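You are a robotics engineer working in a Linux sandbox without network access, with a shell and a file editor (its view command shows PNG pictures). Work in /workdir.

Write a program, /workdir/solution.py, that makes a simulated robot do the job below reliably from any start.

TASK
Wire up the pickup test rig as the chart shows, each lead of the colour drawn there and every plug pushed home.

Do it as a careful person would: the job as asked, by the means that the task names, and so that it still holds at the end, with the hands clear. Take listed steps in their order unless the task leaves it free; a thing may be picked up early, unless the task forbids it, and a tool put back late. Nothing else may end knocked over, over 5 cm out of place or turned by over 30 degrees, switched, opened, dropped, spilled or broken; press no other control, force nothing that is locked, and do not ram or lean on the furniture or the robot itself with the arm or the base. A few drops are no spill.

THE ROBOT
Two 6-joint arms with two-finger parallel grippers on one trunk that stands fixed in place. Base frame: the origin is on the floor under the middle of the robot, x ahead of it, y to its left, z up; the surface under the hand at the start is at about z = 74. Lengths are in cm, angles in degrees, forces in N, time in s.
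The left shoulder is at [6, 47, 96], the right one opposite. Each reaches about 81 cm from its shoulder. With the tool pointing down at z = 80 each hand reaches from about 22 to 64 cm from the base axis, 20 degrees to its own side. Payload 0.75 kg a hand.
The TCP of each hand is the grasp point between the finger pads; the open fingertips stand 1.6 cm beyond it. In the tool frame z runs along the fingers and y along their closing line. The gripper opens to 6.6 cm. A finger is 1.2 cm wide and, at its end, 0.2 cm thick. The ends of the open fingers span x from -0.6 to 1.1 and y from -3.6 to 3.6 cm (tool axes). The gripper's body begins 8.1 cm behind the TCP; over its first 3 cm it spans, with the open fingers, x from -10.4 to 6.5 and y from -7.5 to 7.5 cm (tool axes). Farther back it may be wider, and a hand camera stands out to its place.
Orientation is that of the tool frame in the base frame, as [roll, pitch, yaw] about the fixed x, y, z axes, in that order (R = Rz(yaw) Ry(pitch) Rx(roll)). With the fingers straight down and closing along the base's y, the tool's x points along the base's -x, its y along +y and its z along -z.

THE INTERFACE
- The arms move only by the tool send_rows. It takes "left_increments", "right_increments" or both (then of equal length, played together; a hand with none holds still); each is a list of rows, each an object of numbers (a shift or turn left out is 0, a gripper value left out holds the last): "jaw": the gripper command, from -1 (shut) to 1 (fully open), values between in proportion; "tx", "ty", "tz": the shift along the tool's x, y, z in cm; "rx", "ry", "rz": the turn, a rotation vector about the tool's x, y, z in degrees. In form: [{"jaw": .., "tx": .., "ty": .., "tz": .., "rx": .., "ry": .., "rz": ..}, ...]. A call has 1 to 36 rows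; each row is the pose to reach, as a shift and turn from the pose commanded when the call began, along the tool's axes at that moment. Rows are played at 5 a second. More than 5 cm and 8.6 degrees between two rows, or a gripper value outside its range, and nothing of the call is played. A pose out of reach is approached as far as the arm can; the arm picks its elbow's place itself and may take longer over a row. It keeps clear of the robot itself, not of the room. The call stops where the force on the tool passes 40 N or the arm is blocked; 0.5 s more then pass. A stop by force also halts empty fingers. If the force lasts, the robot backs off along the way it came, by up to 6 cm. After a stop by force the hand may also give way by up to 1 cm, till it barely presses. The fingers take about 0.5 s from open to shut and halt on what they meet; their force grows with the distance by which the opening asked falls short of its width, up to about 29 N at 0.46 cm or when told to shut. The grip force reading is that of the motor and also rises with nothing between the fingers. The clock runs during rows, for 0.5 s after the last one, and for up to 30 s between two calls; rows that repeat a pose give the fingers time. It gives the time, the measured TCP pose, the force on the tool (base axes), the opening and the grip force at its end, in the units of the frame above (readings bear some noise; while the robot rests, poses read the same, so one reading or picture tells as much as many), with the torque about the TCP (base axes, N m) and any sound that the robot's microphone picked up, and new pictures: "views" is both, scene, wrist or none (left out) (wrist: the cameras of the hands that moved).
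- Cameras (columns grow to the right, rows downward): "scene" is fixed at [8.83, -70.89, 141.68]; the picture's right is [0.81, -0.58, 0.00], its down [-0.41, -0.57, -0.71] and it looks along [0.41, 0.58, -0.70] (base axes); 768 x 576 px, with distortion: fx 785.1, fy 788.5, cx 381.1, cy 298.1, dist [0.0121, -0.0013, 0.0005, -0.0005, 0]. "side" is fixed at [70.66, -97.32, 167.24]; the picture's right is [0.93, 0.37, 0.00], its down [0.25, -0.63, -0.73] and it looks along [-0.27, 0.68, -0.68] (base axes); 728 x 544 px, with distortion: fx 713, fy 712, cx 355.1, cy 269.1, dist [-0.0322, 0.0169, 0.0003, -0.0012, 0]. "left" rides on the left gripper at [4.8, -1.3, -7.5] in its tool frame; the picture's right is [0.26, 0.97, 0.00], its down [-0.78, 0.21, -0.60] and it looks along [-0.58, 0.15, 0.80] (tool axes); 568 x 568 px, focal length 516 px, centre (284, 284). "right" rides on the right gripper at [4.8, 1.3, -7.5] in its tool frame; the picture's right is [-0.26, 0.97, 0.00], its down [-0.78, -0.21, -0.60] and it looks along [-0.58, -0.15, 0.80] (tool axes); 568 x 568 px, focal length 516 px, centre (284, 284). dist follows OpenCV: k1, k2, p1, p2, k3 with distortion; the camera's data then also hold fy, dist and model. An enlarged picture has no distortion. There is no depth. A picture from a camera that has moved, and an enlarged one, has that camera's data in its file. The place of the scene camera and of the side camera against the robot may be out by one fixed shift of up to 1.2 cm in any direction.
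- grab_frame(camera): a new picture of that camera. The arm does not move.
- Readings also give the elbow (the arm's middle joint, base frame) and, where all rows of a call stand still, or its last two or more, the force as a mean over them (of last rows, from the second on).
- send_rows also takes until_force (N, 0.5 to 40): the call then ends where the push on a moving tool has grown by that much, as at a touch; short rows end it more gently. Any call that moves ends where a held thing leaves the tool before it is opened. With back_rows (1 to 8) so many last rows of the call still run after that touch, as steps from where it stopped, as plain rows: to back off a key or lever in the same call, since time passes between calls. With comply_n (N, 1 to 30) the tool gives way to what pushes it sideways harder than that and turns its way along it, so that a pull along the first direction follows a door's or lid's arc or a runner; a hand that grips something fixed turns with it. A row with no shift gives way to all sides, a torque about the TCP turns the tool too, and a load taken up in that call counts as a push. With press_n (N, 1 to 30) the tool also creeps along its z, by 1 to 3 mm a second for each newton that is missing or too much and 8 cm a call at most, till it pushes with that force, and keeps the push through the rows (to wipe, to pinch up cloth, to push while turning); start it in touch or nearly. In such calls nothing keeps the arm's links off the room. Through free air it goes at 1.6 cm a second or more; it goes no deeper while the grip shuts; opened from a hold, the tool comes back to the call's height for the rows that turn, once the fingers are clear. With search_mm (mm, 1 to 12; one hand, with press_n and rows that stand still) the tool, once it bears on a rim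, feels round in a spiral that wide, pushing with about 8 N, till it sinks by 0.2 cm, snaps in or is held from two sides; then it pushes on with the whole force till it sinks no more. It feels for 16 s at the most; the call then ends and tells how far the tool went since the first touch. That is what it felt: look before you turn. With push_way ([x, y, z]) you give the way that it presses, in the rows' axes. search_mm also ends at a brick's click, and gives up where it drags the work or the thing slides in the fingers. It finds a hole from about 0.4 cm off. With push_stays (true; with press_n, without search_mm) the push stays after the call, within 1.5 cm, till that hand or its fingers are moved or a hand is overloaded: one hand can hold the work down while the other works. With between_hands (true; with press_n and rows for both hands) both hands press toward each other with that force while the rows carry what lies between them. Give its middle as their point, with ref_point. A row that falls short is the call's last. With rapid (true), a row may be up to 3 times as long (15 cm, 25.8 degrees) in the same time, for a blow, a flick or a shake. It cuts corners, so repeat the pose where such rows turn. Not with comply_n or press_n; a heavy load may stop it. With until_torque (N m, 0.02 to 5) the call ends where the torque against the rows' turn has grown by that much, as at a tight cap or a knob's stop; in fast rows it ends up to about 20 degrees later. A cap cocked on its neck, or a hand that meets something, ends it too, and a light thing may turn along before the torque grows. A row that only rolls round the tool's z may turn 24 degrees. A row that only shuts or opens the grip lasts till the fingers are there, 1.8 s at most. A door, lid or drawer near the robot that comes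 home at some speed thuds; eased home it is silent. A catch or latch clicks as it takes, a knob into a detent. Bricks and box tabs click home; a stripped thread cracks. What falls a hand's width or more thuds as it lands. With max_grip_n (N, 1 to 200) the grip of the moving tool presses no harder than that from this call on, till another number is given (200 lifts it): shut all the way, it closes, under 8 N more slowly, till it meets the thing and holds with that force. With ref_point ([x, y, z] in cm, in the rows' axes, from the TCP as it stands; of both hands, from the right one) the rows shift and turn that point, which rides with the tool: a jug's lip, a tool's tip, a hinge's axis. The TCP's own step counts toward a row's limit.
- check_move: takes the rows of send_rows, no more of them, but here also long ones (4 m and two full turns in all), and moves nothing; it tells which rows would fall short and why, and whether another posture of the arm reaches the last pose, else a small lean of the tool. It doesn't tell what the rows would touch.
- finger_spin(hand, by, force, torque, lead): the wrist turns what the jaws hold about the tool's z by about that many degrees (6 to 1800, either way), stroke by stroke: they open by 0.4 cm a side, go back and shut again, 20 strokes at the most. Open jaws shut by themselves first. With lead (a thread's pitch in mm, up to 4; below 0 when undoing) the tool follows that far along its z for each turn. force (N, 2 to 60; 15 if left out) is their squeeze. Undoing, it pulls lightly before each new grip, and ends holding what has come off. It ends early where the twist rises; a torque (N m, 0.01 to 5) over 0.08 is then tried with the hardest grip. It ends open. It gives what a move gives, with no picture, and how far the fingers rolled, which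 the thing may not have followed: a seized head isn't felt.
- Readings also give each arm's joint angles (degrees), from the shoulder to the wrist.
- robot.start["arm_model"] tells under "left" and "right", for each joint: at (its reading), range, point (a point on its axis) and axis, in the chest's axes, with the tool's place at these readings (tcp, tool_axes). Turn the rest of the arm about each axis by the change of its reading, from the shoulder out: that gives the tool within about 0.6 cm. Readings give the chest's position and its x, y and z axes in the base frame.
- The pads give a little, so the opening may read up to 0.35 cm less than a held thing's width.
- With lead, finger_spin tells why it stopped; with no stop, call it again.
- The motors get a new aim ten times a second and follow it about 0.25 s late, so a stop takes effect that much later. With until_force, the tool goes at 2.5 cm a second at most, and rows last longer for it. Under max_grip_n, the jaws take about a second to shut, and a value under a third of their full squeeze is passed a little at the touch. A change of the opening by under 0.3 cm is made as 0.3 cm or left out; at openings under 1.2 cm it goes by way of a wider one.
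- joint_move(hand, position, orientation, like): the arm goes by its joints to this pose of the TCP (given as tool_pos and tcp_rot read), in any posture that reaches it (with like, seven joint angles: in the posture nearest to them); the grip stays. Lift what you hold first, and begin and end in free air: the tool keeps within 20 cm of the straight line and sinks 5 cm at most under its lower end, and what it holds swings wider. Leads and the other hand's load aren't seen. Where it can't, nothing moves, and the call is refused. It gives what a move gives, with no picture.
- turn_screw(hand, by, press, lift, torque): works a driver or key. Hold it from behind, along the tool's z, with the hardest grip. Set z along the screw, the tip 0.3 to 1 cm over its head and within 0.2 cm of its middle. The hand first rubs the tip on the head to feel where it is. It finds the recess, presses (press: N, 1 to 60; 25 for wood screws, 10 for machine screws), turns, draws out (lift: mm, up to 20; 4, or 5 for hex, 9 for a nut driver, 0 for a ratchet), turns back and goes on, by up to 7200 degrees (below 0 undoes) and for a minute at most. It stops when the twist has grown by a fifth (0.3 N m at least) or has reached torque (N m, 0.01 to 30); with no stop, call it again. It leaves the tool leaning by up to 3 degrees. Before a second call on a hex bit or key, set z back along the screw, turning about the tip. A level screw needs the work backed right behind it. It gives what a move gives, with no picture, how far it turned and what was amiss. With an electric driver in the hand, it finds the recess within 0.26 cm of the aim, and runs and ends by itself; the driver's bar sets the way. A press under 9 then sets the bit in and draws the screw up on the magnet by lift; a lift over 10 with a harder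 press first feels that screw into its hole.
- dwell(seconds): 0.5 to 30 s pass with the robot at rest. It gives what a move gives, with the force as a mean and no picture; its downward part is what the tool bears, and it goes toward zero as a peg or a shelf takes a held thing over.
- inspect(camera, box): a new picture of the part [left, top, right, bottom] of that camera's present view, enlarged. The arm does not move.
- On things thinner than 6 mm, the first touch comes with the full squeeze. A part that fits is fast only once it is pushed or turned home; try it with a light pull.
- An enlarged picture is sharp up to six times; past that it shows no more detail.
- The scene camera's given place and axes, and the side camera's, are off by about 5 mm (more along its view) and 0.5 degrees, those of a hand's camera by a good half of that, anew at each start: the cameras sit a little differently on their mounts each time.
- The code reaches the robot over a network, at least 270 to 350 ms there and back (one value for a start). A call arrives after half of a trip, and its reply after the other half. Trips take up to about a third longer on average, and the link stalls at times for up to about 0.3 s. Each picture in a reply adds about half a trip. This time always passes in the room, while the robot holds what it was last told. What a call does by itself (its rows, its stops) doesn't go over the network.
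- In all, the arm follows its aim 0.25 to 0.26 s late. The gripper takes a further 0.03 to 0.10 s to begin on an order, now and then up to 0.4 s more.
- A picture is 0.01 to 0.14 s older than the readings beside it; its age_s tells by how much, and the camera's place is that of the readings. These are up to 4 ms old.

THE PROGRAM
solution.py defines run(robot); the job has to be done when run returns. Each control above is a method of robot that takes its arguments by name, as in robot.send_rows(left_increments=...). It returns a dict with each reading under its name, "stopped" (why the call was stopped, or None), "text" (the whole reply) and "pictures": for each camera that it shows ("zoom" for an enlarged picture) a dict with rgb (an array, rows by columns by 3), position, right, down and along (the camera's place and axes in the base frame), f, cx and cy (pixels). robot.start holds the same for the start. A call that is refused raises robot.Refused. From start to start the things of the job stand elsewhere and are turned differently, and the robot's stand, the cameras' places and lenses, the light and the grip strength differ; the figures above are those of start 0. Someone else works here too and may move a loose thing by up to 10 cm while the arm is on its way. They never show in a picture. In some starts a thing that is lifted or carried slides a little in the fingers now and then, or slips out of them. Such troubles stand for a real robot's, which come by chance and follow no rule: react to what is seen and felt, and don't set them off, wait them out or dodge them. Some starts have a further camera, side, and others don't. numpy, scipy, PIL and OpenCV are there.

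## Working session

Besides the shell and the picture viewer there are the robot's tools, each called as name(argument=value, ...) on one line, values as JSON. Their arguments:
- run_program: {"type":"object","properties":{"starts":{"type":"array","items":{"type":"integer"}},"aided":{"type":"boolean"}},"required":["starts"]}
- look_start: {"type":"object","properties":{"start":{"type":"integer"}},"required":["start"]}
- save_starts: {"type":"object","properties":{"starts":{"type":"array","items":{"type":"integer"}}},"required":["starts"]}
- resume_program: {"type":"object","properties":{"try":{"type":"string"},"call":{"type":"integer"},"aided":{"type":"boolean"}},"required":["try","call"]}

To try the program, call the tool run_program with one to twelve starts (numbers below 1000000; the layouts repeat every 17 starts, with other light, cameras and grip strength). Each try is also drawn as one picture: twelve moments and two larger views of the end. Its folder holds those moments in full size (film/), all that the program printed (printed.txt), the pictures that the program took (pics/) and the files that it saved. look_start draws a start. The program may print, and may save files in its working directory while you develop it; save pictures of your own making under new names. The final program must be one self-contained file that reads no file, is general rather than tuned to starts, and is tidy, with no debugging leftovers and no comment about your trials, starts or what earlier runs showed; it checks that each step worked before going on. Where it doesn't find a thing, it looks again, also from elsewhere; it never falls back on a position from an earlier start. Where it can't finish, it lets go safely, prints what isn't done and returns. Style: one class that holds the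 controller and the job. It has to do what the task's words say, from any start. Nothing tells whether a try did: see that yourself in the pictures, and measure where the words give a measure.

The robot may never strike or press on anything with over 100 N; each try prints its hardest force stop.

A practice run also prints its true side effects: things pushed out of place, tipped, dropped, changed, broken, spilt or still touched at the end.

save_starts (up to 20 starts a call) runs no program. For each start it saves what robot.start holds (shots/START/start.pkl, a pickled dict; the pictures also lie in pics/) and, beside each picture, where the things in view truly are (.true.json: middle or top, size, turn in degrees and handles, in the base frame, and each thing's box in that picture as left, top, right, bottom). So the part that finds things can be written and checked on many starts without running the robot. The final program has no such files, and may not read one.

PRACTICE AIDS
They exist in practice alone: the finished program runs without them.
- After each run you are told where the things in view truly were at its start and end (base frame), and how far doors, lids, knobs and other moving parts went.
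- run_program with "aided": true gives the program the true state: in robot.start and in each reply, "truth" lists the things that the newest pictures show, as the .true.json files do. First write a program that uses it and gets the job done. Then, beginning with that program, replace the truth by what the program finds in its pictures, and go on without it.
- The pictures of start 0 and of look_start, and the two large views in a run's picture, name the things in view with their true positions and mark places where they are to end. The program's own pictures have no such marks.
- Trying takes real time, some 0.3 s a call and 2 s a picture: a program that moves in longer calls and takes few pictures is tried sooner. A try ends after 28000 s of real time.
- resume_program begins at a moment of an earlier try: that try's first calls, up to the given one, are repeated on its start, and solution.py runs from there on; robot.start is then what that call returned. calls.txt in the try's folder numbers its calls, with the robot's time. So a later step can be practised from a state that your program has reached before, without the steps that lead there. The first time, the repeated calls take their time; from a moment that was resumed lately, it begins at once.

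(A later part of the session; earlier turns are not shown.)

```bash
cd /workdir/src; sed -n 420,760p c_class.py
```

```text
            found = find_plugs([view], self.lead.colour, grid(plug.middle, (1.7, 1.7, 0), .2), axes, .4, FLAT)
            say('  pick view', view.n, [(p.middle - plug.middle, round(p.score, 2)) for p in found])  #dev
            if not found:
                raise RuntimeError('the plug is no longer there')
            plug = max(found, key=lambda other: other.score - .2 * length(other.middle - plug.middle))
            if lift == 6:
                width, aside = self.opening_for(view, plug, unit(R[:, 1] * LEVEL))
        aim = plug.middle - plug.axis * .1 + aside
        self.settle(hand, aim + UP, TABLE_GRASP, .1)
        self.settle(hand, aim, TABLE_GRASP, .15, 1)
        self.bear(hand, self.place(hand, self.arms[hand].q, aim - UP * .3, TABLE_GRASP), TABLE_GRASP, -3 * UP)
        self.shut(hand, 'plug', plug)
        self.ease(hand)
        say('  closed', self.arms[hand].width, 'opening', width, 'at', self.at(hand, TABLE_GRASP) - aim, 'tilt', tilt_of(self.arms[hand].plug.axis))  #dev
        self.shift(hand, UP * max(TOP + 9 - aim[2], 3), pace=2.5)
        self.check(hand)

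    def bends_wrongly(self, plug, plugs):
        """A cord keeps the bend that it lay in. Tells whether, with this plug in the first socket, the cord would bend
        away from the place where the worker is to take the second plug."""
        wrong_side = np.cross(plug.axis, UP) * SIDE[self.lead.worker] * (1 if inward(*self.lead.sockets) else -1)
        return any(length(plug.middle + wrong_side * 4 - other.middle) < 2.5 and other.score > plug.score - .1
                   for other in plugs)

    def options(self, plugs):
        """The ways to pick the lead up, with their costs. Plugs that lie alone and have not been tried are best."""
        for plug, hand in product(plugs, SIDE):
            crowd = sum(2 * max(0, 2.6 - length(plug.middle - other.middle)) for other in plugs if other is not plug)
            tries = sum(length(plug.middle - p) < 1.2 for p in self.lead.tried)
            twisted = hand == self.lead.worker and self.bends_wrongly(plug, plugs)
            cost = self.hold_for(hand, plug)[0] + crowd + 4 * tries + 3 * twisted - 15 * plug.score
            if cost < np.inf:
                yield SimpleNamespace(cost=cost, tries=tries, hand=hand, plug=plug)

    def fetch(self):
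        """Looks for the lead, first where it is likeliest to be, and picks it up."""
        lead, options = self.lead, []
        searches = [partial(self.search_table, hand, out) for hand in (lead.side, OTHER[lead.side]) for out in (27, 38)]
        searches.insert(0 if lead.carried else 2, self.search_rig)
        for search in searches:
            plugs = search()
            say('  found', [(p.middle, p.axis, round(p.score, 2)) for p in plugs])  #dev
            options += self.options(plugs)
            if any(not option.tries and option.plug.score > .56 for option in options):
                break
        if not options:
            raise RuntimeError('no loose plug is within reach')
        best = min(options, key=lambda option: option.cost)
        say('  option', round(best.cost, 1), best.plug.middle, best.hand)  #dev
        lead.tried.append(best.plug.middle)
        if len(lead.tried) == 1:
            self.lanes[best.hand] = best.plug.middle[0]
        self.make_way(best.hand, best.plug.middle)
        self.pick(best.hand, best.plug)

    # ------------------------------------------------------------ from hand to hand

    def side_views(self, hand, aim, spread):
        """Looks at what is within about spread of the aim from two sides."""
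        views = []
        for azimuth in (-42 * SIDE[hand], -78 * SIDE[hand]):
            R = lean(azimuth, TILT)
            p = self.within_reach(hand, R, aim - heading(azimuth) * (4 + 1.35 * spread))
            views.append(self.look(hand, self.goto(hand, R, p, width=OPEN, hold=3, views='wrist')))
        return views

    def plugs_in_air(self, hand, aim, spread, ceiling):
        """The plugs that hang within about spread of the aim."""
        views = self.side_views(hand, aim, spread)
        points = grid(aim, (spread + 1, spread + 1, spread), .3)
        axes = [-UP] + [axis for axis in ALL_AXES if 20 < slant_of(axis) < 100]
        points = points[(points[:, 2] > TOP + 3) & (points[:, 2] < ceiling)]
        plugs = find_plugs(views, self.lead.colour, points, axes, .45 if spread > 3 else .54)
        for plug in plugs:
            plug.views = views
        say('  hanging', [v.n for v in views], [(p.middle - aim, p.axis, round(p.score, 2)) for p in plugs])  #dev
        return plugs

    def hanging_plug(self, hand, guess, spread, ceiling):
        """Finds the plug that hangs near the guess, in ever wider searches. A wide one is followed by a closer look,
        by which time a swinging lead has come to rest."""
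        for more in (0, 3, 6):
            plugs = self.plugs_in_air(hand, guess + UP * more, spread + more, ceiling)
            if plugs and spread + more > 3:
                plugs = self.plugs_in_air(hand, plugs[0].middle, 3, ceiling)
            if plugs:
                return plugs[0]
        raise RuntimeError('no plug hangs there')

    def carrying(self, hand):
        """The orientation in which a hand carries its end of the lead."""
        arm = self.arms[hand]
        return lean(FACING[hand], min(tilt_of(arm.plug.axis), 95) if arm.grasp == 'plug' else CORD_TILT)

    def aloft(self, hand):
        """Where a hand holds its plug so that the other one hangs free above the rig."""
        return np.array([self.rig[0] - 7, 5 * SIDE[hand], 121 if self.arms[hand].grasp == 'plug' else 113])

    def dangle(self, hand):
        """A hand lifts the lead by one end till it hangs free. Gives the plug that the other hand sees at the lower
        end."""
        arm, top = self.arms[hand], self.aloft(hand)
        p = self.at(hand, arm.plug.middle)
        via = [(*p[:2], max(p[2], 100)), (min(p[0], self.rig[0] + 6), p[1], max(p[2], top[2] - 4))]
        self.lead.carried = True
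        self.goto(hand, self.carrying(hand), top, arm.plug.middle, via)
        self.check(hand)
        return self.hanging_plug(OTHER[hand], np.array([top[0] + 4, 3.5 * SIDE[hand], 100]), 6, top[2] - 4)

    def side_for(self, hand, p, point, axis, frame):
        """The azimuth to come from to p, with the orientation that frame gives for it. A plug that hangs aslant is
        to point to one side."""
        azimuths = FACING[hand] + np.arange(-50, 91, 10) * SIDE[hand]
        for azimuth in sorted(azimuths, key=lambda a: max(abs(axis @ heading(a)), .2) + abs(a - FACING[hand]) / 300):
            if all(self.solve(hand, frame(azimuth), p - heading(azimuth) * back, point) is not None for back in (0, 7)):
                return azimuth
        return FACING[hand]

    def pinch(self, plug, p, azimuth, width=OPEN):
        """The helper comes from this side and pinches the cord at p, above the plug."""
        helper, R = self.lead.helper, lean(azimuth, CORD_TILT)
        say('  pinch', p, 'kink', ramp(slant_of(plug.axis), 15, 45), 'azimuth', azimuth, p - plug.middle)  #dev
        self.goto(helper, R, p - heading(azimuth) * 6, PINCH, width=width)
        self.goto(helper, R, p, PINCH, pace=2)
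        self.settle(helper, p, PINCH, .3)
        self.shut(helper, 'cord', plug)

    def hand_cord(self):
        """The worker lifts the lead by one end, and the helper pinches the cord above the other plug, where it runs
        steeply upward."""
        helper, plug = self.lead.helper, self.dangle(self.lead.worker)
        cord = follow_cord(plug.views, self.lead.colour, plug)[2:]
        p, back = cord[1 + np.minimum(np.diff(cord[:, 2]), 1).argmax()], -heading(FACING[helper])
        self.pinch(plug, p, self.side_for(helper, p, PINCH, plug.axis, partial(lean, tilt=CORD_TILT)))
        self.goto(helper, self.carrying(helper), p + back * 7 + UP * 8, PINCH, [p + back * 6], hold=2)
        self.check(helper)

    def meeting(self, first, second):
        """Where the second plug changes hands: on that side of the first socket from which the way to the second
        twists the cord least."""
        return self.socket(first) + (-7 if inward(first, second) else 8, 0, 13)

    def hand_back(self, first, second):
        """The worker, which has the second plug askew, holds it up for the helper to pinch its cord, and lets go."""
        worker, helper, held = self.lead.worker, self.lead.helper, self.arms[self.lead.worker].plug
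        p = self.within_reach(helper, lean(FACING[helper], CORD_TILT), self.meeting(first, second) + UP * 6, PINCH)
        p = p - UP * 6 - heading(FACING[helper])
        frames = [lean(FACING[worker] - SIDE[worker] * more, np.clip(tilt_of(held.axis), TILT, 80)) for more in (20, 0)]
        R = next((R for R in frames if self.solve(worker, R, p, held.middle, reach=59) is not None), frames[-1])
        self.goto(worker, R, p, held.middle, [self.at(worker, held.middle) * LEVEL + UP * p[2]])
        self.check(worker)
        plug = SimpleNamespace(middle=self.at(worker, held.middle), axis=self.tool(worker)[:3, :3] @ held.axis)
        cord = follow_cord(self.side_views(helper, p, 3), self.lead.colour, plug)
        self.pinch(plug, cord[2:4].mean(0), FACING[helper], 3.6)
        self.shot(p, 16)  #dev
        self.check(helper)
        self.let_go(worker)

    def take(self, plug, azimuth, slant=0, higher=.2):
        """The worker takes a hanging plug, with the hand rolled aside by at least this slant. The opening tells how it
        went: the fingers fell short, went too deep, or met the body's corners and have to come from another side."""
        hand = self.lead.worker
        arm, aim = self.arms[hand], plug.middle - plug.axis * higher
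        ways = [way for way in azimuth + np.arange(-30, 21, 5) * SIDE[hand]
                if self.solve(hand, taking(plug.axis, way, slant), aim, reach=59.5) is not None] or [azimuth]
        way, other = ways[0], ways[:10][-1]
        for _ in range(4):
            R = taking(plug.axis, way, slant)
            self.grip(hand, 3.6)
            self.goto(hand, R, aim - heading(way) * 3.5)
            self.goto(hand, R, aim, pace=1.5)
            self.settle(hand, aim, GRASP, .15, 3)
            self.shut(hand, 'plug', plug)
            say('  take', int((way - azimuth) * SIDE[hand]), arm.width, self.look(hand).n)  #dev
            if arm.width < 1.05:
                deeper = heading(way) * (.8 if arm.width < .4 else max(4 * (arm.width - 1.12), -1))
                aim, plug.middle = aim + deeper, plug.middle + deeper
            elif arm.width > 1.185 and abs(other - way) > 20:
                way = other
            else:
                break
        self.check(hand)

    def seat(self):
        """With a light grip the worker slides its fingers a little along the plug, against the cord that the helper
        holds. That lets the plug roll onto its flats, where it neither slips nor turns."""
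        hand, helper, arm = self.lead.worker, self.lead.helper, self.arms[self.lead.worker]
        start, axis = self.at(hand, arm.plug.middle), self.tool(hand)[:3, :3] @ arm.plug.axis
        before = self.look(hand)
        say('  seat', start - self.at(helper, PINCH), axis, arm.width)  #dev
        try:
            self.grip(hand, 0, max_grip_n=3)
            for more in np.arange(.3, 1.4, .2):
                top = self.at(helper, PINCH)
                q = self.place(hand, arm.q, top + axis * ((start - top) @ axis + more), arm.plug.middle)
                slip = plug_slip(before, self.look(hand, self.travel({hand: [q]}, views='wrist')), arm.plug)
                d = (self.at(hand, arm.plug.middle) - self.at(helper, PINCH)) @ self.tool(hand)[:3, :3]; say('   slide', more, 'line tilt', tilt_of(d), 'y', d[1], 'len', length(d), 'slip', slip, arm.width, arm.squeeze, self.reading[hand + '_contact_force'][2], self.nview)  #dev
                if slip > .15:
                    break
        finally:
            self.grip(hand, 0, max_grip_n=200)
        arm.plug.middle = arm.plug.middle - arm.plug.axis * slip
        say('  seated', arm.width, arm.squeeze, self.look(hand).n)  #dev
        self.check(hand)

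    def take_first(self):
        """The helper lifts the lead by one end, and the worker takes the plug at the other, rolled so that the top
        of its hand passes the cord. Hanging so long, the plug gives way a little to the fingers."""
        worker, helper = self.lead.worker, self.lead.helper
        self.make_way(helper, np.r_[self.rig[0], 0, TOP])
        plug = self.dangle(helper)
        azimuth = self.side_for(worker, plug.middle, GRASP, plug.axis, partial(taking, plug.axis, slant=18))
        plug.middle = plug.middle + heading(azimuth) * .2
        self.take(plug, azimuth, 18)

    def take_second(self, first, second):
        """The worker takes the plug that hangs right below the helper's fingers, and the helper lets go. The helper
        points a little toward the first socket, which keeps the cord out of the worker's way."""
        worker, helper, arm = self.lead.worker, self.lead.helper, self.arms[self.lead.helper]
        place = self.meeting(first, second)
        azimuths = FACING[helper] - SIDE[helper] * np.arange(0 if inward(first, second) else 40, -1, -10)
        for _ in range(2):
            frames = [upright(arm.plug.axis, azimuth) for azimuth in azimuths]
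            R = next((R for R in frames if self.solve(helper, R, place, arm.plug.middle) is not None), frames[-1])
            p = self.within_reach(helper, R, place, arm.plug.middle)
            self.goto(helper, R, p, arm.plug.middle)
            self.check(helper)
            plug = self.hanging_plug(worker, p, 3, p[2] + 9)
            if slant_of(plug.axis) < 18:
                break
            tool = self.tool(helper)
            arm.plug = SimpleNamespace(middle=moved(inverse(tool), plug.middle), axis=plug.axis @ tool[:3, :3])
        self.take(plug, FACING[worker], higher=.65)
        self.seat()
        self.let_go(helper)

    def let_down(self, giver):
        """One hand lets go of its end of the lead, near where that will hang from the other."""
        places = {OTHER[giver]: self.aloft(OTHER[giver]) - UP * 3, giver: self.aloft(giver) * LEVEL + UP * 102}
        paths = {}
        with suppress(RuntimeError):
            for hand, p in places.items():
                point = self.arms[hand].plug.middle
                via = [self.at(hand, point) + (0, 4 * SIDE[hand], 5)]
                paths[hand] = self.path(hand, self.carrying(hand), p, point, via)
            self.travel(paths, pace=2.5)
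        self.let_go(giver)

    # ------------------------------------------------------------ plugging in

    def approaches(self, hand, name):
        """The azimuths to come from, and how good each is: clear of plugs and the robot, with the wrist bent."""
        socket, scores = self.socket(name), {}
        others = np.reshape([self.socket(other) - socket for other in self.holes if other != name], (-1, 3))
        for azimuth in azimuth_of(socket - SHOULDER[hand]) + np.arange(-60, 61, 5):
            R = lean(azimuth, TILT)
            qs = [self.solve(hand, R, socket + UP * z, near=NEUTRAL, reach=59.6) for z in (BODY, 8)]
            if all(q is not None for q in qs):
                back, aside = -others @ heading(azimuth), abs(others @ heading(azimuth + 90))
                room = (aside - np.minimum(2.2 + back / 4, 4.4))[abs(back - 7) < 9].min(initial=2)
                free = min(self.clearance(moved(self.tool(hand, qs[0]), HAND)), 1) + min(platform_gap(hand, qs[0]), 2.5)
                bend = min(30, *(abs(q[4]) for q in qs))
                scores[azimuth] = 10 * room + 6 * free + bend / 3 - abs(azimuth - FACING[hand]) / 15
        return scores

    def approach(self, hand, name):
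        scores = self.approaches(hand, name)
        if not scores:
            raise RuntimeError(f'the {hand} hand does not reach {name}')
        say('  approach', name, max(scores, key=scores.get), max(scores.values()))  #dev
        return max(scores, key=scores.get)

    def standing(self, hand, socket, azimuth):
        """The tool's orientation in which its plug stands upright in the socket, or as nearly so as the arm reaches."""
        plug = self.arms[hand].plug
        frames = [upright(plug.axis, azimuth) @ turn(ACROSS * -back) for back in range(7)]
        return next((R for R in frames if self.solve(hand, R, socket + UP * BODY, plug.middle, reach=59.6) is not None),
                    frames[0])

    def find_tip(self, hand, socket, azimuth):
        """Lowers the plug toward the socket and sees how it sits in the fingers. Gives its tip in the tool frame,
        and the last view."""
        arm, colour = self.arms[hand], self.lead.colour
        for _ in range(3):
            before, R = arm.plug, self.standing(hand, socket, azimuth)
            tip = before.middle + before.axis * (BODY + PIN[colour])
            views = [self.look(hand, self.goto(hand, R, socket + UP * z, tip, pace=2.5, hold=2, views='wrist'))
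                     for z in (4.8, 3.1, 1.6)]
            self.check(hand)
            plug = held_plug(views[::-1], colour, before)
            say('  in hand', views[-1].n, plug.middle, 'was', before.middle, 'tilt', tilt_of(plug.axis), tilt_of(before.axis), plug.score)  #dev
            if -18 < tilt_of(plug.axis) - TILT < 13:
                arm.plug = SimpleNamespace(middle=plug.middle, axis=unit(plug.axis * [1, 0, 1]))
                if abs(tilt_of(plug.axis) - tilt_of(before.axis)) < 7:
                    return plug.middle + plug.axis * (BODY + PIN[colour]), views[-1]
            self.shift(hand, UP * 9)
        arm.plug, arm.askew = plug, True
        raise RuntimeError('the plug has turned in the fingers')

    def stroke(self, hand, p, tip, wrist, touch=True):
        """Goes up and comes down on p with the wrist still. The three big joints slide all the way, so that their
        friction is known and the tip lands where it should. Gives where it got to."""
        arm = self.arms[hand]
        q = self.place(hand, np.r_[arm.q[:3], wrist.q], p, tip)
        above = self.place(hand, q, p + UP * 1.2, tip)
        run_up = above - DOWNWARD * [.9, 2.4, 2.2, 0, 0, 0]
        path = [above + (above - q) * .7, run_up, run_up, *np.linspace(run_up, above, 4)[1:],
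                *np.linspace(above, q, 4)[1:]]
        if touch:
            path += list(np.linspace(q, self.place(hand, q, p - UP * .35, tip) + strain(hand, q, tip, -4 * UP), 5)[1:])
        path = path + np.r_[(sag(hand, q) + arm.bias + DOWNWARD * FRICTION)[:3], wrist.command - wrist.q]
        self.steer(hand, [(arm.command + path[0] + (above - q) * .7) / 2, *path])
        arm.way[:3] = DOWNWARD[:3]
        if not touch:
            arm.bias[:3] += (q - arm.q)[:3].clip(-1, 1)
        return self.at(hand, tip)

    def find_hole(self, hand, socket, tip, azimuth, before):
        """Sets the tip down beside the hole, sees the way from there, and feels for the hole. Gives the hole, or None
        if it is not found or the plug has slid since the view before."""
        arm, R = self.arms[hand], self.standing(hand, socket, azimuth)
        along = unit(R @ (tip - arm.mounts[0][:3, 3]) * LEVEL)
        across = np.cross(UP, along)
        self.loc = loc = lambda e: np.array([e @ along, e @ across, e[2]])  #dev
        aim = socket + across * .9 * SIDE[hand]
        self.goto(hand, R, aim + UP * 1.8, tip, pace=2)
        wrist = SimpleNamespace(q=arm.q[3:], command=arm.command[3:])
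        for _ in range(2):
            if length(self.stroke(hand, aim + UP, tip, wrist, False) - aim - UP) < .4:
                break
        for _ in range(3):
            p = self.stroke(hand, aim, tip, wrist)
            if p[2] > aim[2] - .3:
                break
            aim[2] = p[2]
        view = self.look(hand)
        seen_tip = moved(view.tool, tip)
        hole, drift = p + hit(view, hole_pixel(view, socket), seen_tip[2]) - seen_tip, (aim - p) * LEVEL * .7
        say('  ref', view.n, 'stroke err', loc(p - aim), 'hole', loc(hole - socket), 'seen', loc(hit(view, hole_pixel(view, socket), TOP) - socket))  #dev
        say('   slip', plug_slip(before, view, arm.plug))  #dev
        if abs(hole[2] - socket[2]) > .8 or plug_slip(before, view, arm.plug) > .06:
```

```bash
cd /workdir/src; sed -n 760,1057p c_class.py; cat d_dev.py x_full.py x_back.py x_sab.py build.py
```

```text
        if abs(hole[2] - socket[2]) > .8 or plug_slip(before, view, arm.plug) > .06:
            return None
        cells = grid((0, 0, 0), (.8, .5, 0), .04)
        odds = (1 + (cells[:, 0] / .2) ** 2 + (cells[:, 1] / .1) ** 2) ** -2.5
        cells = hole + cells @ [along, across, UP]
        near = np.exp(-.5 * (length(cells[:, None] - cells) / .12) ** 2)
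        for k in range(4):
            aim = cells[(near @ odds).argmax()]
            p = self.stroke(hand, aim + drift, tip, wrist)
            say('  try', loc(aim - hole)[:2], 'got', loc(p - hole))  #dev
            if .07 < hole[2] - p[2] < .22:
                self.press(hand, p, tip, self.tool(hand)[:3, :3], -5 * UP)
            self.check(hand)
            slip = plug_slip(view, self.look(hand), arm.plug)
            say('   slip', slip, self.nview)  #dev
            if hole[2] - self.at(hand, tip)[2] - slip >= .2:
                return np.r_[self.at(hand, tip)[:2], hole[2] - slip]
            if slip > .06:
                break
            odds *= 1 - .85 * np.exp(-(length((cells - p) * LEVEL) / .11) ** 4)
            drift = drift + (aim - p) * LEVEL * max(.3, 1 / (k + 2))
        return None

    def press(self, hand, hole, point, R, force, **options):
        """Pushes with this force over the hole, with a slow to and fro that gets the joints past their friction."""
        q = self.solve(hand, R, np.r_[hole[:2], self.at(hand, point)[2]], point, reach=59.98, gap=-2)
        if q is None or abs(q - self.arms[hand].q).max() > 30:
            return None
        rest = q + sag(hand, q) + self.arms[hand].bias + strain(hand, q, point, force)
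        swing = (DOWNWARD * FRICTION + strain(hand, q, point, 4 * R[:, 2])) * -np.sign(force[2])
        reply = self.steer(hand, [rest + swing * k for k in (-.5, -1, -1, -.3, .3, .6, .8, 1)], **options); say('   press', -force[2], 'tilt', tilt_of(-UP @ R), self.loc(self.at(hand, point) - hole), 'F', self.loc(np.array(self.reading[hand + '_contact_force'])), self.arms[hand].width); return reply  #dev
        return self.steer(hand, [rest + swing * k for k in (-.5, -1, -1, -.3, .3, .6, .8, 1)], **options)

    def push(self, hand, hole, tip, R, force, rock, roll, **options):
        """Pushes the plug down, with the hand turned about its tip. A long pin leans less than a short one."""
        rock = min(rock / PIN[self.lead.colour], 66 - slant_of(R[:, 2]))
        R = turn(np.cross(R[:, 1], UP) * roll * SIDE[hand] - R[:, 1] * rock) @ R
        return self.press(hand, hole, tip, R, -force * UP, **options)

    def push_home(self, hand, hole, tip, R):
        """Goes through the pushes till the plug snaps in, or the hand has slid too deep or off the hole."""
        with suppress(RuntimeError):
            for push in HOME_PUSHES:
                self.push(hand, hole, tip, R, *push)
                if self.snapped:
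                    self.push(hand, hole, tip, R, *push)
                off = self.at(hand, tip) - hole
                if self.snapped or -off[2] > PIN[self.lead.colour] + .15 or length(off * LEVEL) > .7:
                    break
        self.ease(hand)

    def draw_out(self, hand, point, R, height):
        """Pulls, harder and harder, till a point of the tool has risen to this height."""
        start = self.at(hand, point)
        for force in PULLS:
            self.press(hand, start, point, R, UP * force)
            if self.at(hand, point)[2] > height:
                self.ease(hand)
                self.shift(hand, UP * 3)
                return self.check(hand)
        self.ease(hand)
        raise RuntimeError('the plug is stuck')

    def push_by_sleeve(self, hand, hole, R):
        """Takes the plug by its sleeve, so that the fingertips bear on the end of its body, and pushes."""
        height, self.arms[hand].grasp = 2 * BODY + .95, None
        for _ in range(3):
            self.grip(hand, 2)
            self.goto(hand, R, hole + UP * (height + .5), CORNER, pace=1.5)
            self.settle(hand, hole + UP * height, CORNER, .1)
            width = self.grip(hand, 0)
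            say('  sleeve', height, width, self.look(hand).n)  #dev
            if .4 < width < .8:
                tip = CORNER - R[2] * (2 * BODY + PIN[self.lead.colour] - .3)
                self.push(hand, hole, tip, R, *FIRST_PUSHES[0])
                return self.push_home(hand, hole, tip, R)
            height += .45 if width > .8 else -.35 if width > .3 else -.55

    def begin(self, hand, hole, tip, R):
        """Pushes lightly. Tells whether the pin went into the hole, rather than the plug through the fingers."""
        before = self.look(hand)
        for push in FIRST_PUSHES:
            after = self.look(hand, self.push(hand, hole, tip, R, *push, views='wrist'))
            slip = plug_slip(before, after, self.arms[hand].plug)
            say('   shift', int(round(slip / .018)), self.nview)  #dev
            if slip > .15 and not self.snapped:
                break
            if self.snapped or hole[2] - self.at(hand, tip)[2] > PIN[self.lead.colour] - .8:
                return True
        return False

    def enter(self, hand, name, azimuth):
        """Gets the pin well into the socket's hole. Gives the plug's tip and the tool's orientation. What the hole
        is off along the camera's line of sight is an error of the tip, which the camera can't tell."""
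        socket = self.socket(name)
        for _ in range(4):
            tip, view = self.find_tip(hand, socket, azimuth)
            hole = self.find_hole(hand, socket, tip, azimuth, view)
            if hole is None:
                say('  NO ENTRY')  #dev
                self.shift(hand, UP * 3)
                continue
            R, sight = self.tool(hand)[:3, :3], unit(tip - view.mount[:3, 3])
            error = sight * ((hole - socket) @ R @ sight)
            self.holes[name], tip = hole - R @ error, tip - error
            if self.begin(hand, self.holes[name], tip, R):
                return tip, R
            say('  SHALLOW')  #dev
            self.draw_out(hand, tip, R, self.holes[name][2] + .2)
            del self.holes[name]
        self.arms[hand].askew = True
        raise RuntimeError(f'the plug does not go into {name}')

    def carry(self, hand, socket, azimuth):
        """A hand takes its plug to above the socket, while the other keeps its end of the lead out of the way."""
        arm, other = self.arms[hand], OTHER[hand]
        helped, R = bool(self.arms[other].grasp), self.standing(hand, socket, azimuth)
        paths = {hand: self.path(hand, R, socket + UP * 7, via=[socket + UP * (24 if helped else 12)])}
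        if helped:
            R = self.carrying(other)
            p = self.within_reach(other, R, socket + heading(-105 * SIDE[hand]) * 9 + UP * 19, PINCH)
            paths[other] = self.path(other, R, p, PINCH, [p + UP * 10])
        arm.askew = helped
        self.travel(paths)
        say('  carried', self.at(hand) - socket - UP * 7, [self.reading[h + '_contact_force'] for h in paths])  #dev
        if length(self.at(hand) - socket - UP * 7) > 2:
            raise RuntimeError('the cord is caught')
        arm.askew = False
        if helped:
            self.check(other)

    def plug_in(self, hand, name):
        """A hand puts its plug into this socket and pushes it home."""
        socket, azimuth = self.socket(name), self.approach(hand, name)
        self.carry(hand, socket, azimuth)
        self.snapped = False
        tip, R = self.enter(hand, name, azimuth)
        self.push_home(hand, self.holes[name], tip, R)
        say('  corner', self.at(hand, CORNER)[2] - self.holes[name][2])  #dev
        R, back = lean(azimuth, TILT), -heading(azimuth)
        for _ in range(2):
            if not self.snapped:
                self.push_by_sleeve(hand, self.holes[name], R)
        if not self.snapped:
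            raise RuntimeError(f'the plug does not snap into {name}')
        self.home.add(name)
        self.arms[hand].grasp = None
        self.grip(hand, 2.2)
        self.shift(hand, UP * 4 + back * 4, pace=2)
        self.goto(hand, R, socket + UP * 13 + back * 10)
        if self.arms[OTHER[hand]].grasp != 'cord':
            self.shift(hand, UP * 15 + back * 2)

    def unplug(self, name):
        """The worker draws the plug out of this socket again, and keeps it."""
        lead, hand, hole = self.lead, self.lead.worker, self.holes[name]
        azimuth, middle = self.approach(hand, name), hole + UP * (BODY if name in self.home else BODY + .5)
        R, back, aim = lean(azimuth, TILT), -heading(azimuth), middle + UP * .15
        if self.solve(hand, R, aim + (UP + back) * 3) is None:
            back = UP
        self.withdraw(hand)
        if all(socket in self.holes for socket in lead.sockets):
            self.withdraw(OTHER[hand])
        self.goto(hand, R, aim + (UP + back) * 3, via=[aim + UP * 26 + back * 3], near=NEUTRAL, turned_at=.6, width=3)
        self.goto(hand, R, aim, pace=1.5)
        self.settle(hand, aim, GRASP, .1)
        self.home.discard(name)
        self.shut(hand, 'plug', SimpleNamespace(middle=middle, axis=-UP))
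        lead.carried = True
        if self.arms[hand].width > .8:
            self.draw_out(hand, GRASP, R, aim[2] + PIN[lead.colour])
        del self.holes[name]
        self.check(hand)

    # ------------------------------------------------------------ the job

    def next_step(self):
        """Does what has to come next, by what the sockets and the hands hold. A helper that holds a plug well puts
        it in itself. A lead whose second plug has got away is taken out again by its first one."""
        lead = self.lead
        worker, helper = self.arms[lead.worker], self.arms[lead.helper]
        taken = [name for name in lead.sockets if name in self.holes]
        free = [name for name in lead.sockets if name not in taken]
        proud = [name for name in taken if name not in self.home]
        say(' step', lead.colour, taken, proud, worker.grasp, helper.grasp, 'call', self.calls, 't', self.reading['time']); self.dump()  #dev
        if proud or (taken and not worker.grasp and not helper.grasp):
            self.unplug((proud or taken)[0])
        elif taken and not worker.grasp and helper.grasp == 'cord':
            self.take_second(*taken, *free)
        elif taken:
            hand = lead.worker if worker.grasp else lead.helper
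            if not self.arms[hand].askew:
                self.plug_in(hand, *free)
            elif hand == lead.worker:
                self.hand_back(*taken, *free)
            else:
                self.withdraw(hand)
        elif not worker.grasp and not helper.grasp:
            self.fetch()
        elif not worker.grasp:
            self.take_first()
        elif not helper.grasp:
            self.hand_cord()
        elif helper.grasp == 'plug' and (helper.askew or not self.approaches(lead.helper, free[1])):
            self.let_down(lead.helper)
        elif worker.askew:
            self.let_down(lead.worker)
        else:
            self.plug_in(lead.worker, free[0])

    def regroup(self):
        """After a step went wrong: finds out what the hands still hold, and gets the empty ones out of the way."""
        for hand, arm in self.arms.items():
            with suppress(RuntimeError, self.robot.Refused):
                self.check(hand)
            if not arm.grasp:
                with suppress(RuntimeError, self.robot.Refused):
                    self.withdraw(hand)

    def lay(self, hand):
        """Lays the lead that hangs from this hand out beside the rig, where one has been taken away."""
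        x, y, z = self.lanes.get(hand, self.rig[0]), self.rig[1], self.at(hand)[2]
        R, far, near = lean(FACING[hand], 30), y + 36 * SIDE[hand], y + 24 * SIDE[hand]
        low = self.within_reach(hand, R, np.array([x, near, TABLE + 3]))
        self.goto(hand, R, low, via=[(x, far, z), (x, far, TABLE + 22)], turned_at=.5)

    def put_down(self):
        """Lets go of the lead close above the table, or above the rig if one end of it is in a socket."""
        lead = self.lead
        loose, lead.carried = not any(name in self.holes for name in lead.sockets), False
        with suppress(RuntimeError, self.robot.Refused):
            if loose and all(arm.grasp for arm in self.arms.values()):
                self.let_down(lead.worker)
        for hand, arm in self.arms.items():
            with suppress(RuntimeError, self.robot.Refused):
                if arm.grasp and loose:
                    self.lay(hand)
                elif arm.grasp:
                    self.shift(hand, UP * (TOP + 8 - self.at(hand)[2]))
            with suppress(RuntimeError, self.robot.Refused):
                self.withdraw(hand)

    def wire(self, colour, first, second, side):
        """Puts in one lead. The worker does the plugging; it is the hand on the lead's side if that reaches."""
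        worker = side if self.approaches(side, first) and self.approaches(side, second) else OTHER[side]
        self.lead = SimpleNamespace(colour=colour, sockets=(first, second), side=side, worker=worker,
                                    helper=OTHER[worker], carried=False, tried=[])
        self.resumed()  #dev
        say('==', self.lead, 't', self.reading['time'])  #dev
        troubles = []
        while not self.home >= {first, second}:
            try:
                self.next_step()
            except (RuntimeError, self.robot.Refused) as trouble:
                print(f'{colour} lead: {trouble}')
                say('FAIL', trouble, 'call', self.calls, [arm.width for arm in self.arms.values()]); self.shot()  #dev
                troubles.append(str(trouble)[:40])
                self.regroup()
                if len(troubles) == 12:
                    return self.put_down()
                if troubles.count(troubles[-1]) % 3 == 0:
                    self.put_down()
        self.shot()  #dev

    def check_rig(self):
        """Looks for sockets that have lost their plug."""
        sightings = dict.fromkeys(self.holes, 0)
        for view in self.views_of_rig():
            spots = empty_sockets(view, self.rig)
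            places = hit(view, spots[spots[:, 2] > 2.5, :2], TOP)
            for name in sightings:
                sightings[name] += (length(places - self.socket(name)) < .5).any()
        say('check', sum(sightings.values()), [name for name in sightings if sightings[name]])  #dev
        self.holes = {name: hole for name, hole in self.holes.items() if sightings[name] < 2}
        self.home &= set(self.holes)

    def work(self):
        try:
            self.prepare()
            for _ in range(2):
                for colour, first, second, side in CHART:
                    if not self.home >= {first, second}:
                        self.wire(colour, first, second, side)
                self.check_rig()
                if self.home == set(SOCKETS):
                    break
        except (RuntimeError, self.robot.Refused) as trouble:
            print(f'stopped: {trouble}')
        for hand in SIDE:
            with suppress(RuntimeError, self.robot.Refused):
                self.withdraw(hand)
        for name in SOCKETS:
            if name not in self.home:
                print(f'not done: {name} has no plug pushed home')


def run(robot):
    Wiring(robot).work()


# ---- development only
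import pickle, os, re, time, copy
np.set_printoptions(precision=2, suppress=True, linewidth=200)
def say(*a):
    t=re.sub(r'np\.(?:float|int)\d+\(([^)]*)\)',r'\1',' '.join(map(str,a))); t=re.sub(r'array\((\[[^]]*\])\)',r'\1',t); t=re.sub(r'(\.\d\d)\d+',r'\1',t); t=re.sub(r'(?<=\S) +',' ',t).replace('[ ','[').replace(' ,',',')
    with open('say.txt','a') as f: print(t,file=f)
class Dev(Wiring):
    STATE=('arms','rig','holes','home','lead','lanes')
    SHOTS=True
    def __init__(s,robot):
        s.log=[('start',{},s.strip(robot.start))]; s.calls=0; s.nview=0; s.nshot=0; s.fixed={}; s.old=None; s.truth=robot.start.get('truth')
        s.loc=lambda e:e
        for h in SIDE:
            if h not in robot.start.setdefault('pictures',{}): robot.start['pictures'][h]=robot.grab_frame(camera=h)['pictures'][h]; s.calls+=1
        Wiring.__init__(s,robot)
    def strip(s,o):
        o=dict(o); o['pictures']={c:{k:v for k,v in p.items() if k!='rgb'} for c,p in o.get('pictures',{}).items()}; return o
    def call(s,name,**k):
        try: o=Wiring.call(s,name,**k)
        except s.robot.Refused as e: s.calls+=1; raise
        s.calls+=1; s.log.append((name,k,s.strip(o)))
        if o.get('truth'): s.truth=o['truth']
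        if 'time' in o:
            odd=[l[:110] for l in o['text'].split('\n') if 'reach' in l or not l.startswith(('left','right','time','chest','stops so','truth'))]
            if odd and name!='joint_move': say('   TEXT',odd)
        return o
    def keep(s,v,hand):
        s.nview+=1; v.n=s.nview; v.hand=hand; os.makedirs('views',exist_ok=True)
        pickle.dump(dict(v.__dict__,rgb=None,call=s.calls,truth=s.truth),open(f'views/{v.n:03d}.pkl','wb')); cv2.imwrite(f'views/{v.n:03d}.png',v.rgb[:,:,::-1])
    def dump(s):
        d={k:getattr(s,k) for k in s.STATE}; d['arms']={h:SimpleNamespace(**dict(a.__dict__,sightings=[],mounts=a.mounts[:1]+a.mounts[-30:])) for h,a in s.arms.items()}; d['calls']=s.calls
        os.makedirs('states',exist_ok=True); pickle.dump(d,open(f'states/{s.calls:04d}.pkl','wb'))
    def restore(s,f):
        d=pickle.load(open(f,'rb')); s.calls+=d.pop('calls'); s.__dict__.update(d); s.read(s.robot.start); s.old=s.lead; s.prepare=lambda:None
    def resumed(s):
        if s.old is not None and s.old.sockets==s.lead.sockets: s.lead=s.old; s.old=None
    def save(s): pickle.dump(s.log,open('log.pkl','wb'))
    def shot(s,p=None,half=26,cam='side'):
        if not s.SHOTS: return
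        p=np.r_[s.rig,86] if p is None else p
        if cam not in s.fixed:
            try: s.fixed[cam]=make_view(s.call('grab_frame',camera=cam)['pictures'][cam])
            except s.robot.Refused: s.fixed[cam]=None
        if s.fixed[cam] is None: return s.shot(p,half,'scene')
        v=s.fixed[cam]; uv=project(v,p); r=half*v.f[0]/length(p-v.T[:3,3]); H,W=v.rgb.shape[:2]; r=min(r,H/2-1)
        uv=np.clip(uv,r,[W-r,H-r]); im=s.call('inspect',camera=cam,box=[int(x) for x in (*(uv-r),*(uv+r))])['pictures']['zoom']['rgb']
        s.nshot+=1; os.makedirs('shots',exist_ok=True); cv2.imwrite(f'shots/{s.nshot:03d}.png',cv2.resize(im[:,:,::-1],(640,640),interpolation=cv2.INTER_AREA)); say('  shot',s.nshot)
    MOST=4; fails=0
    def regroup(s):
        s.fails+=1
        if s.fails>s.MOST: raise KeyboardInterrupt
        Wiring.regroup(s)
    def work(s):
        try: Wiring.work(s)
        except KeyboardInterrupt: say('CAPPED')
def run(robot):
    s=Dev(robot)
    try: s.work(); say('home',len(s.home),s.reading['time'])
    finally: s.save()
import random
class X(Dev):
    def wire(s,*a):
        s.armed=s.rng.random()<.14
        return Dev.wire(s,*a)
    def find_tip(s,hand,socket,azimuth):
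        r=Dev.find_tip(s,hand,socket,azimuth)
        if s.armed and hand==s.lead.worker and any(x in s.home for x in s.lead.sockets):
            s.armed=False; s.shift(hand,UP*9); s.arms[hand].askew=True; s.fails-=1; say('SABOTAGE','H'); raise RuntimeError('askew on purpose')
        return r
def run(robot):
    s=X(robot); s.rng=random.Random(int(sum(robot.start['left_tool_pos'])*100))
    try: s.work(); say('home',len(s.home),s.reading['time'])
    finally: s.save()
import inspect, random
class Sab(Dev):
    KINDS='ABCDEF'; SHARE=.4
    def wire(s,*a):
        s.armed=s.rng.choice(s.KINDS) if s.rng.random()<s.SHARE else None
        return Dev.wire(s,*a)
    def play(s,commands,width=None,hold=1,**options):
        n=len(next(iter(commands.values()))); victim=None
        if getattr(s,'armed',None) and n>3:
            st=[f.function for f in inspect.stack(0)[1:6]]; L=s.lead; taken=any(x in s.holes for x in L.sockets); k=s.armed
            if k=='A' and st[:3]==['travel','goto','dangle']: victim=next(iter(commands))
            if k in 'BC' and st[:2]==['travel','carry'] and not taken: victim=L.worker if k=='B' else L.helper
            if k=='D' and st[:3]==['travel','goto','take_second'] and taken and L.helper in commands: victim=L.helper
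            if k=='E' and st[:2]==['travel','carry'] and taken: victim=L.worker
            if k=='F' and st[:3]==['travel','shift','pick']: victim=next(iter(commands))
        if victim and s.arms[victim].grasp:
            k=max(1,int(s.rng.uniform(.2,.95)*n)); say('SABOTAGE',s.armed,victim,k,n,'call',s.calls); s.armed=None
            Dev.play(s,{h:p[:k] for h,p in commands.items()},width,0)
            s.grip(victim,3.5); s.grip(victim,3.5); s.grip(victim,0)
            if s.arms[victim].grasp=='plug' or s.rng.random()<.5: raise RuntimeError('let go on purpose')
            commands={h:p[k:] for h,p in commands.items()}
        return Dev.play(s,commands,width,hold,**options)
def run(robot):
    s=Sab(robot); s.rng=random.Random(int(sum(robot.start['left_tool_pos'])*100)+SEED)
    try: s.work(); say('home',len(s.home),s.reading['time'])
    finally: s.save()
SEED=1
import sys,re
src=''.join(open('/workdir/src/'+f).read() for f in ('a_base.py','b_vision.py','c_class.py'))
if sys.argv[1]=='final': src=re.sub(r'(?m)^.*#dev\n','',src)
else: src+=open('/workdir/src/d_dev.py').read()+open('/workdir/src/'+sys.argv[1]).read()
open(sys.argv[2] if len(sys.argv)>2 else '/workdir/solution.py','w').write(src)
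```

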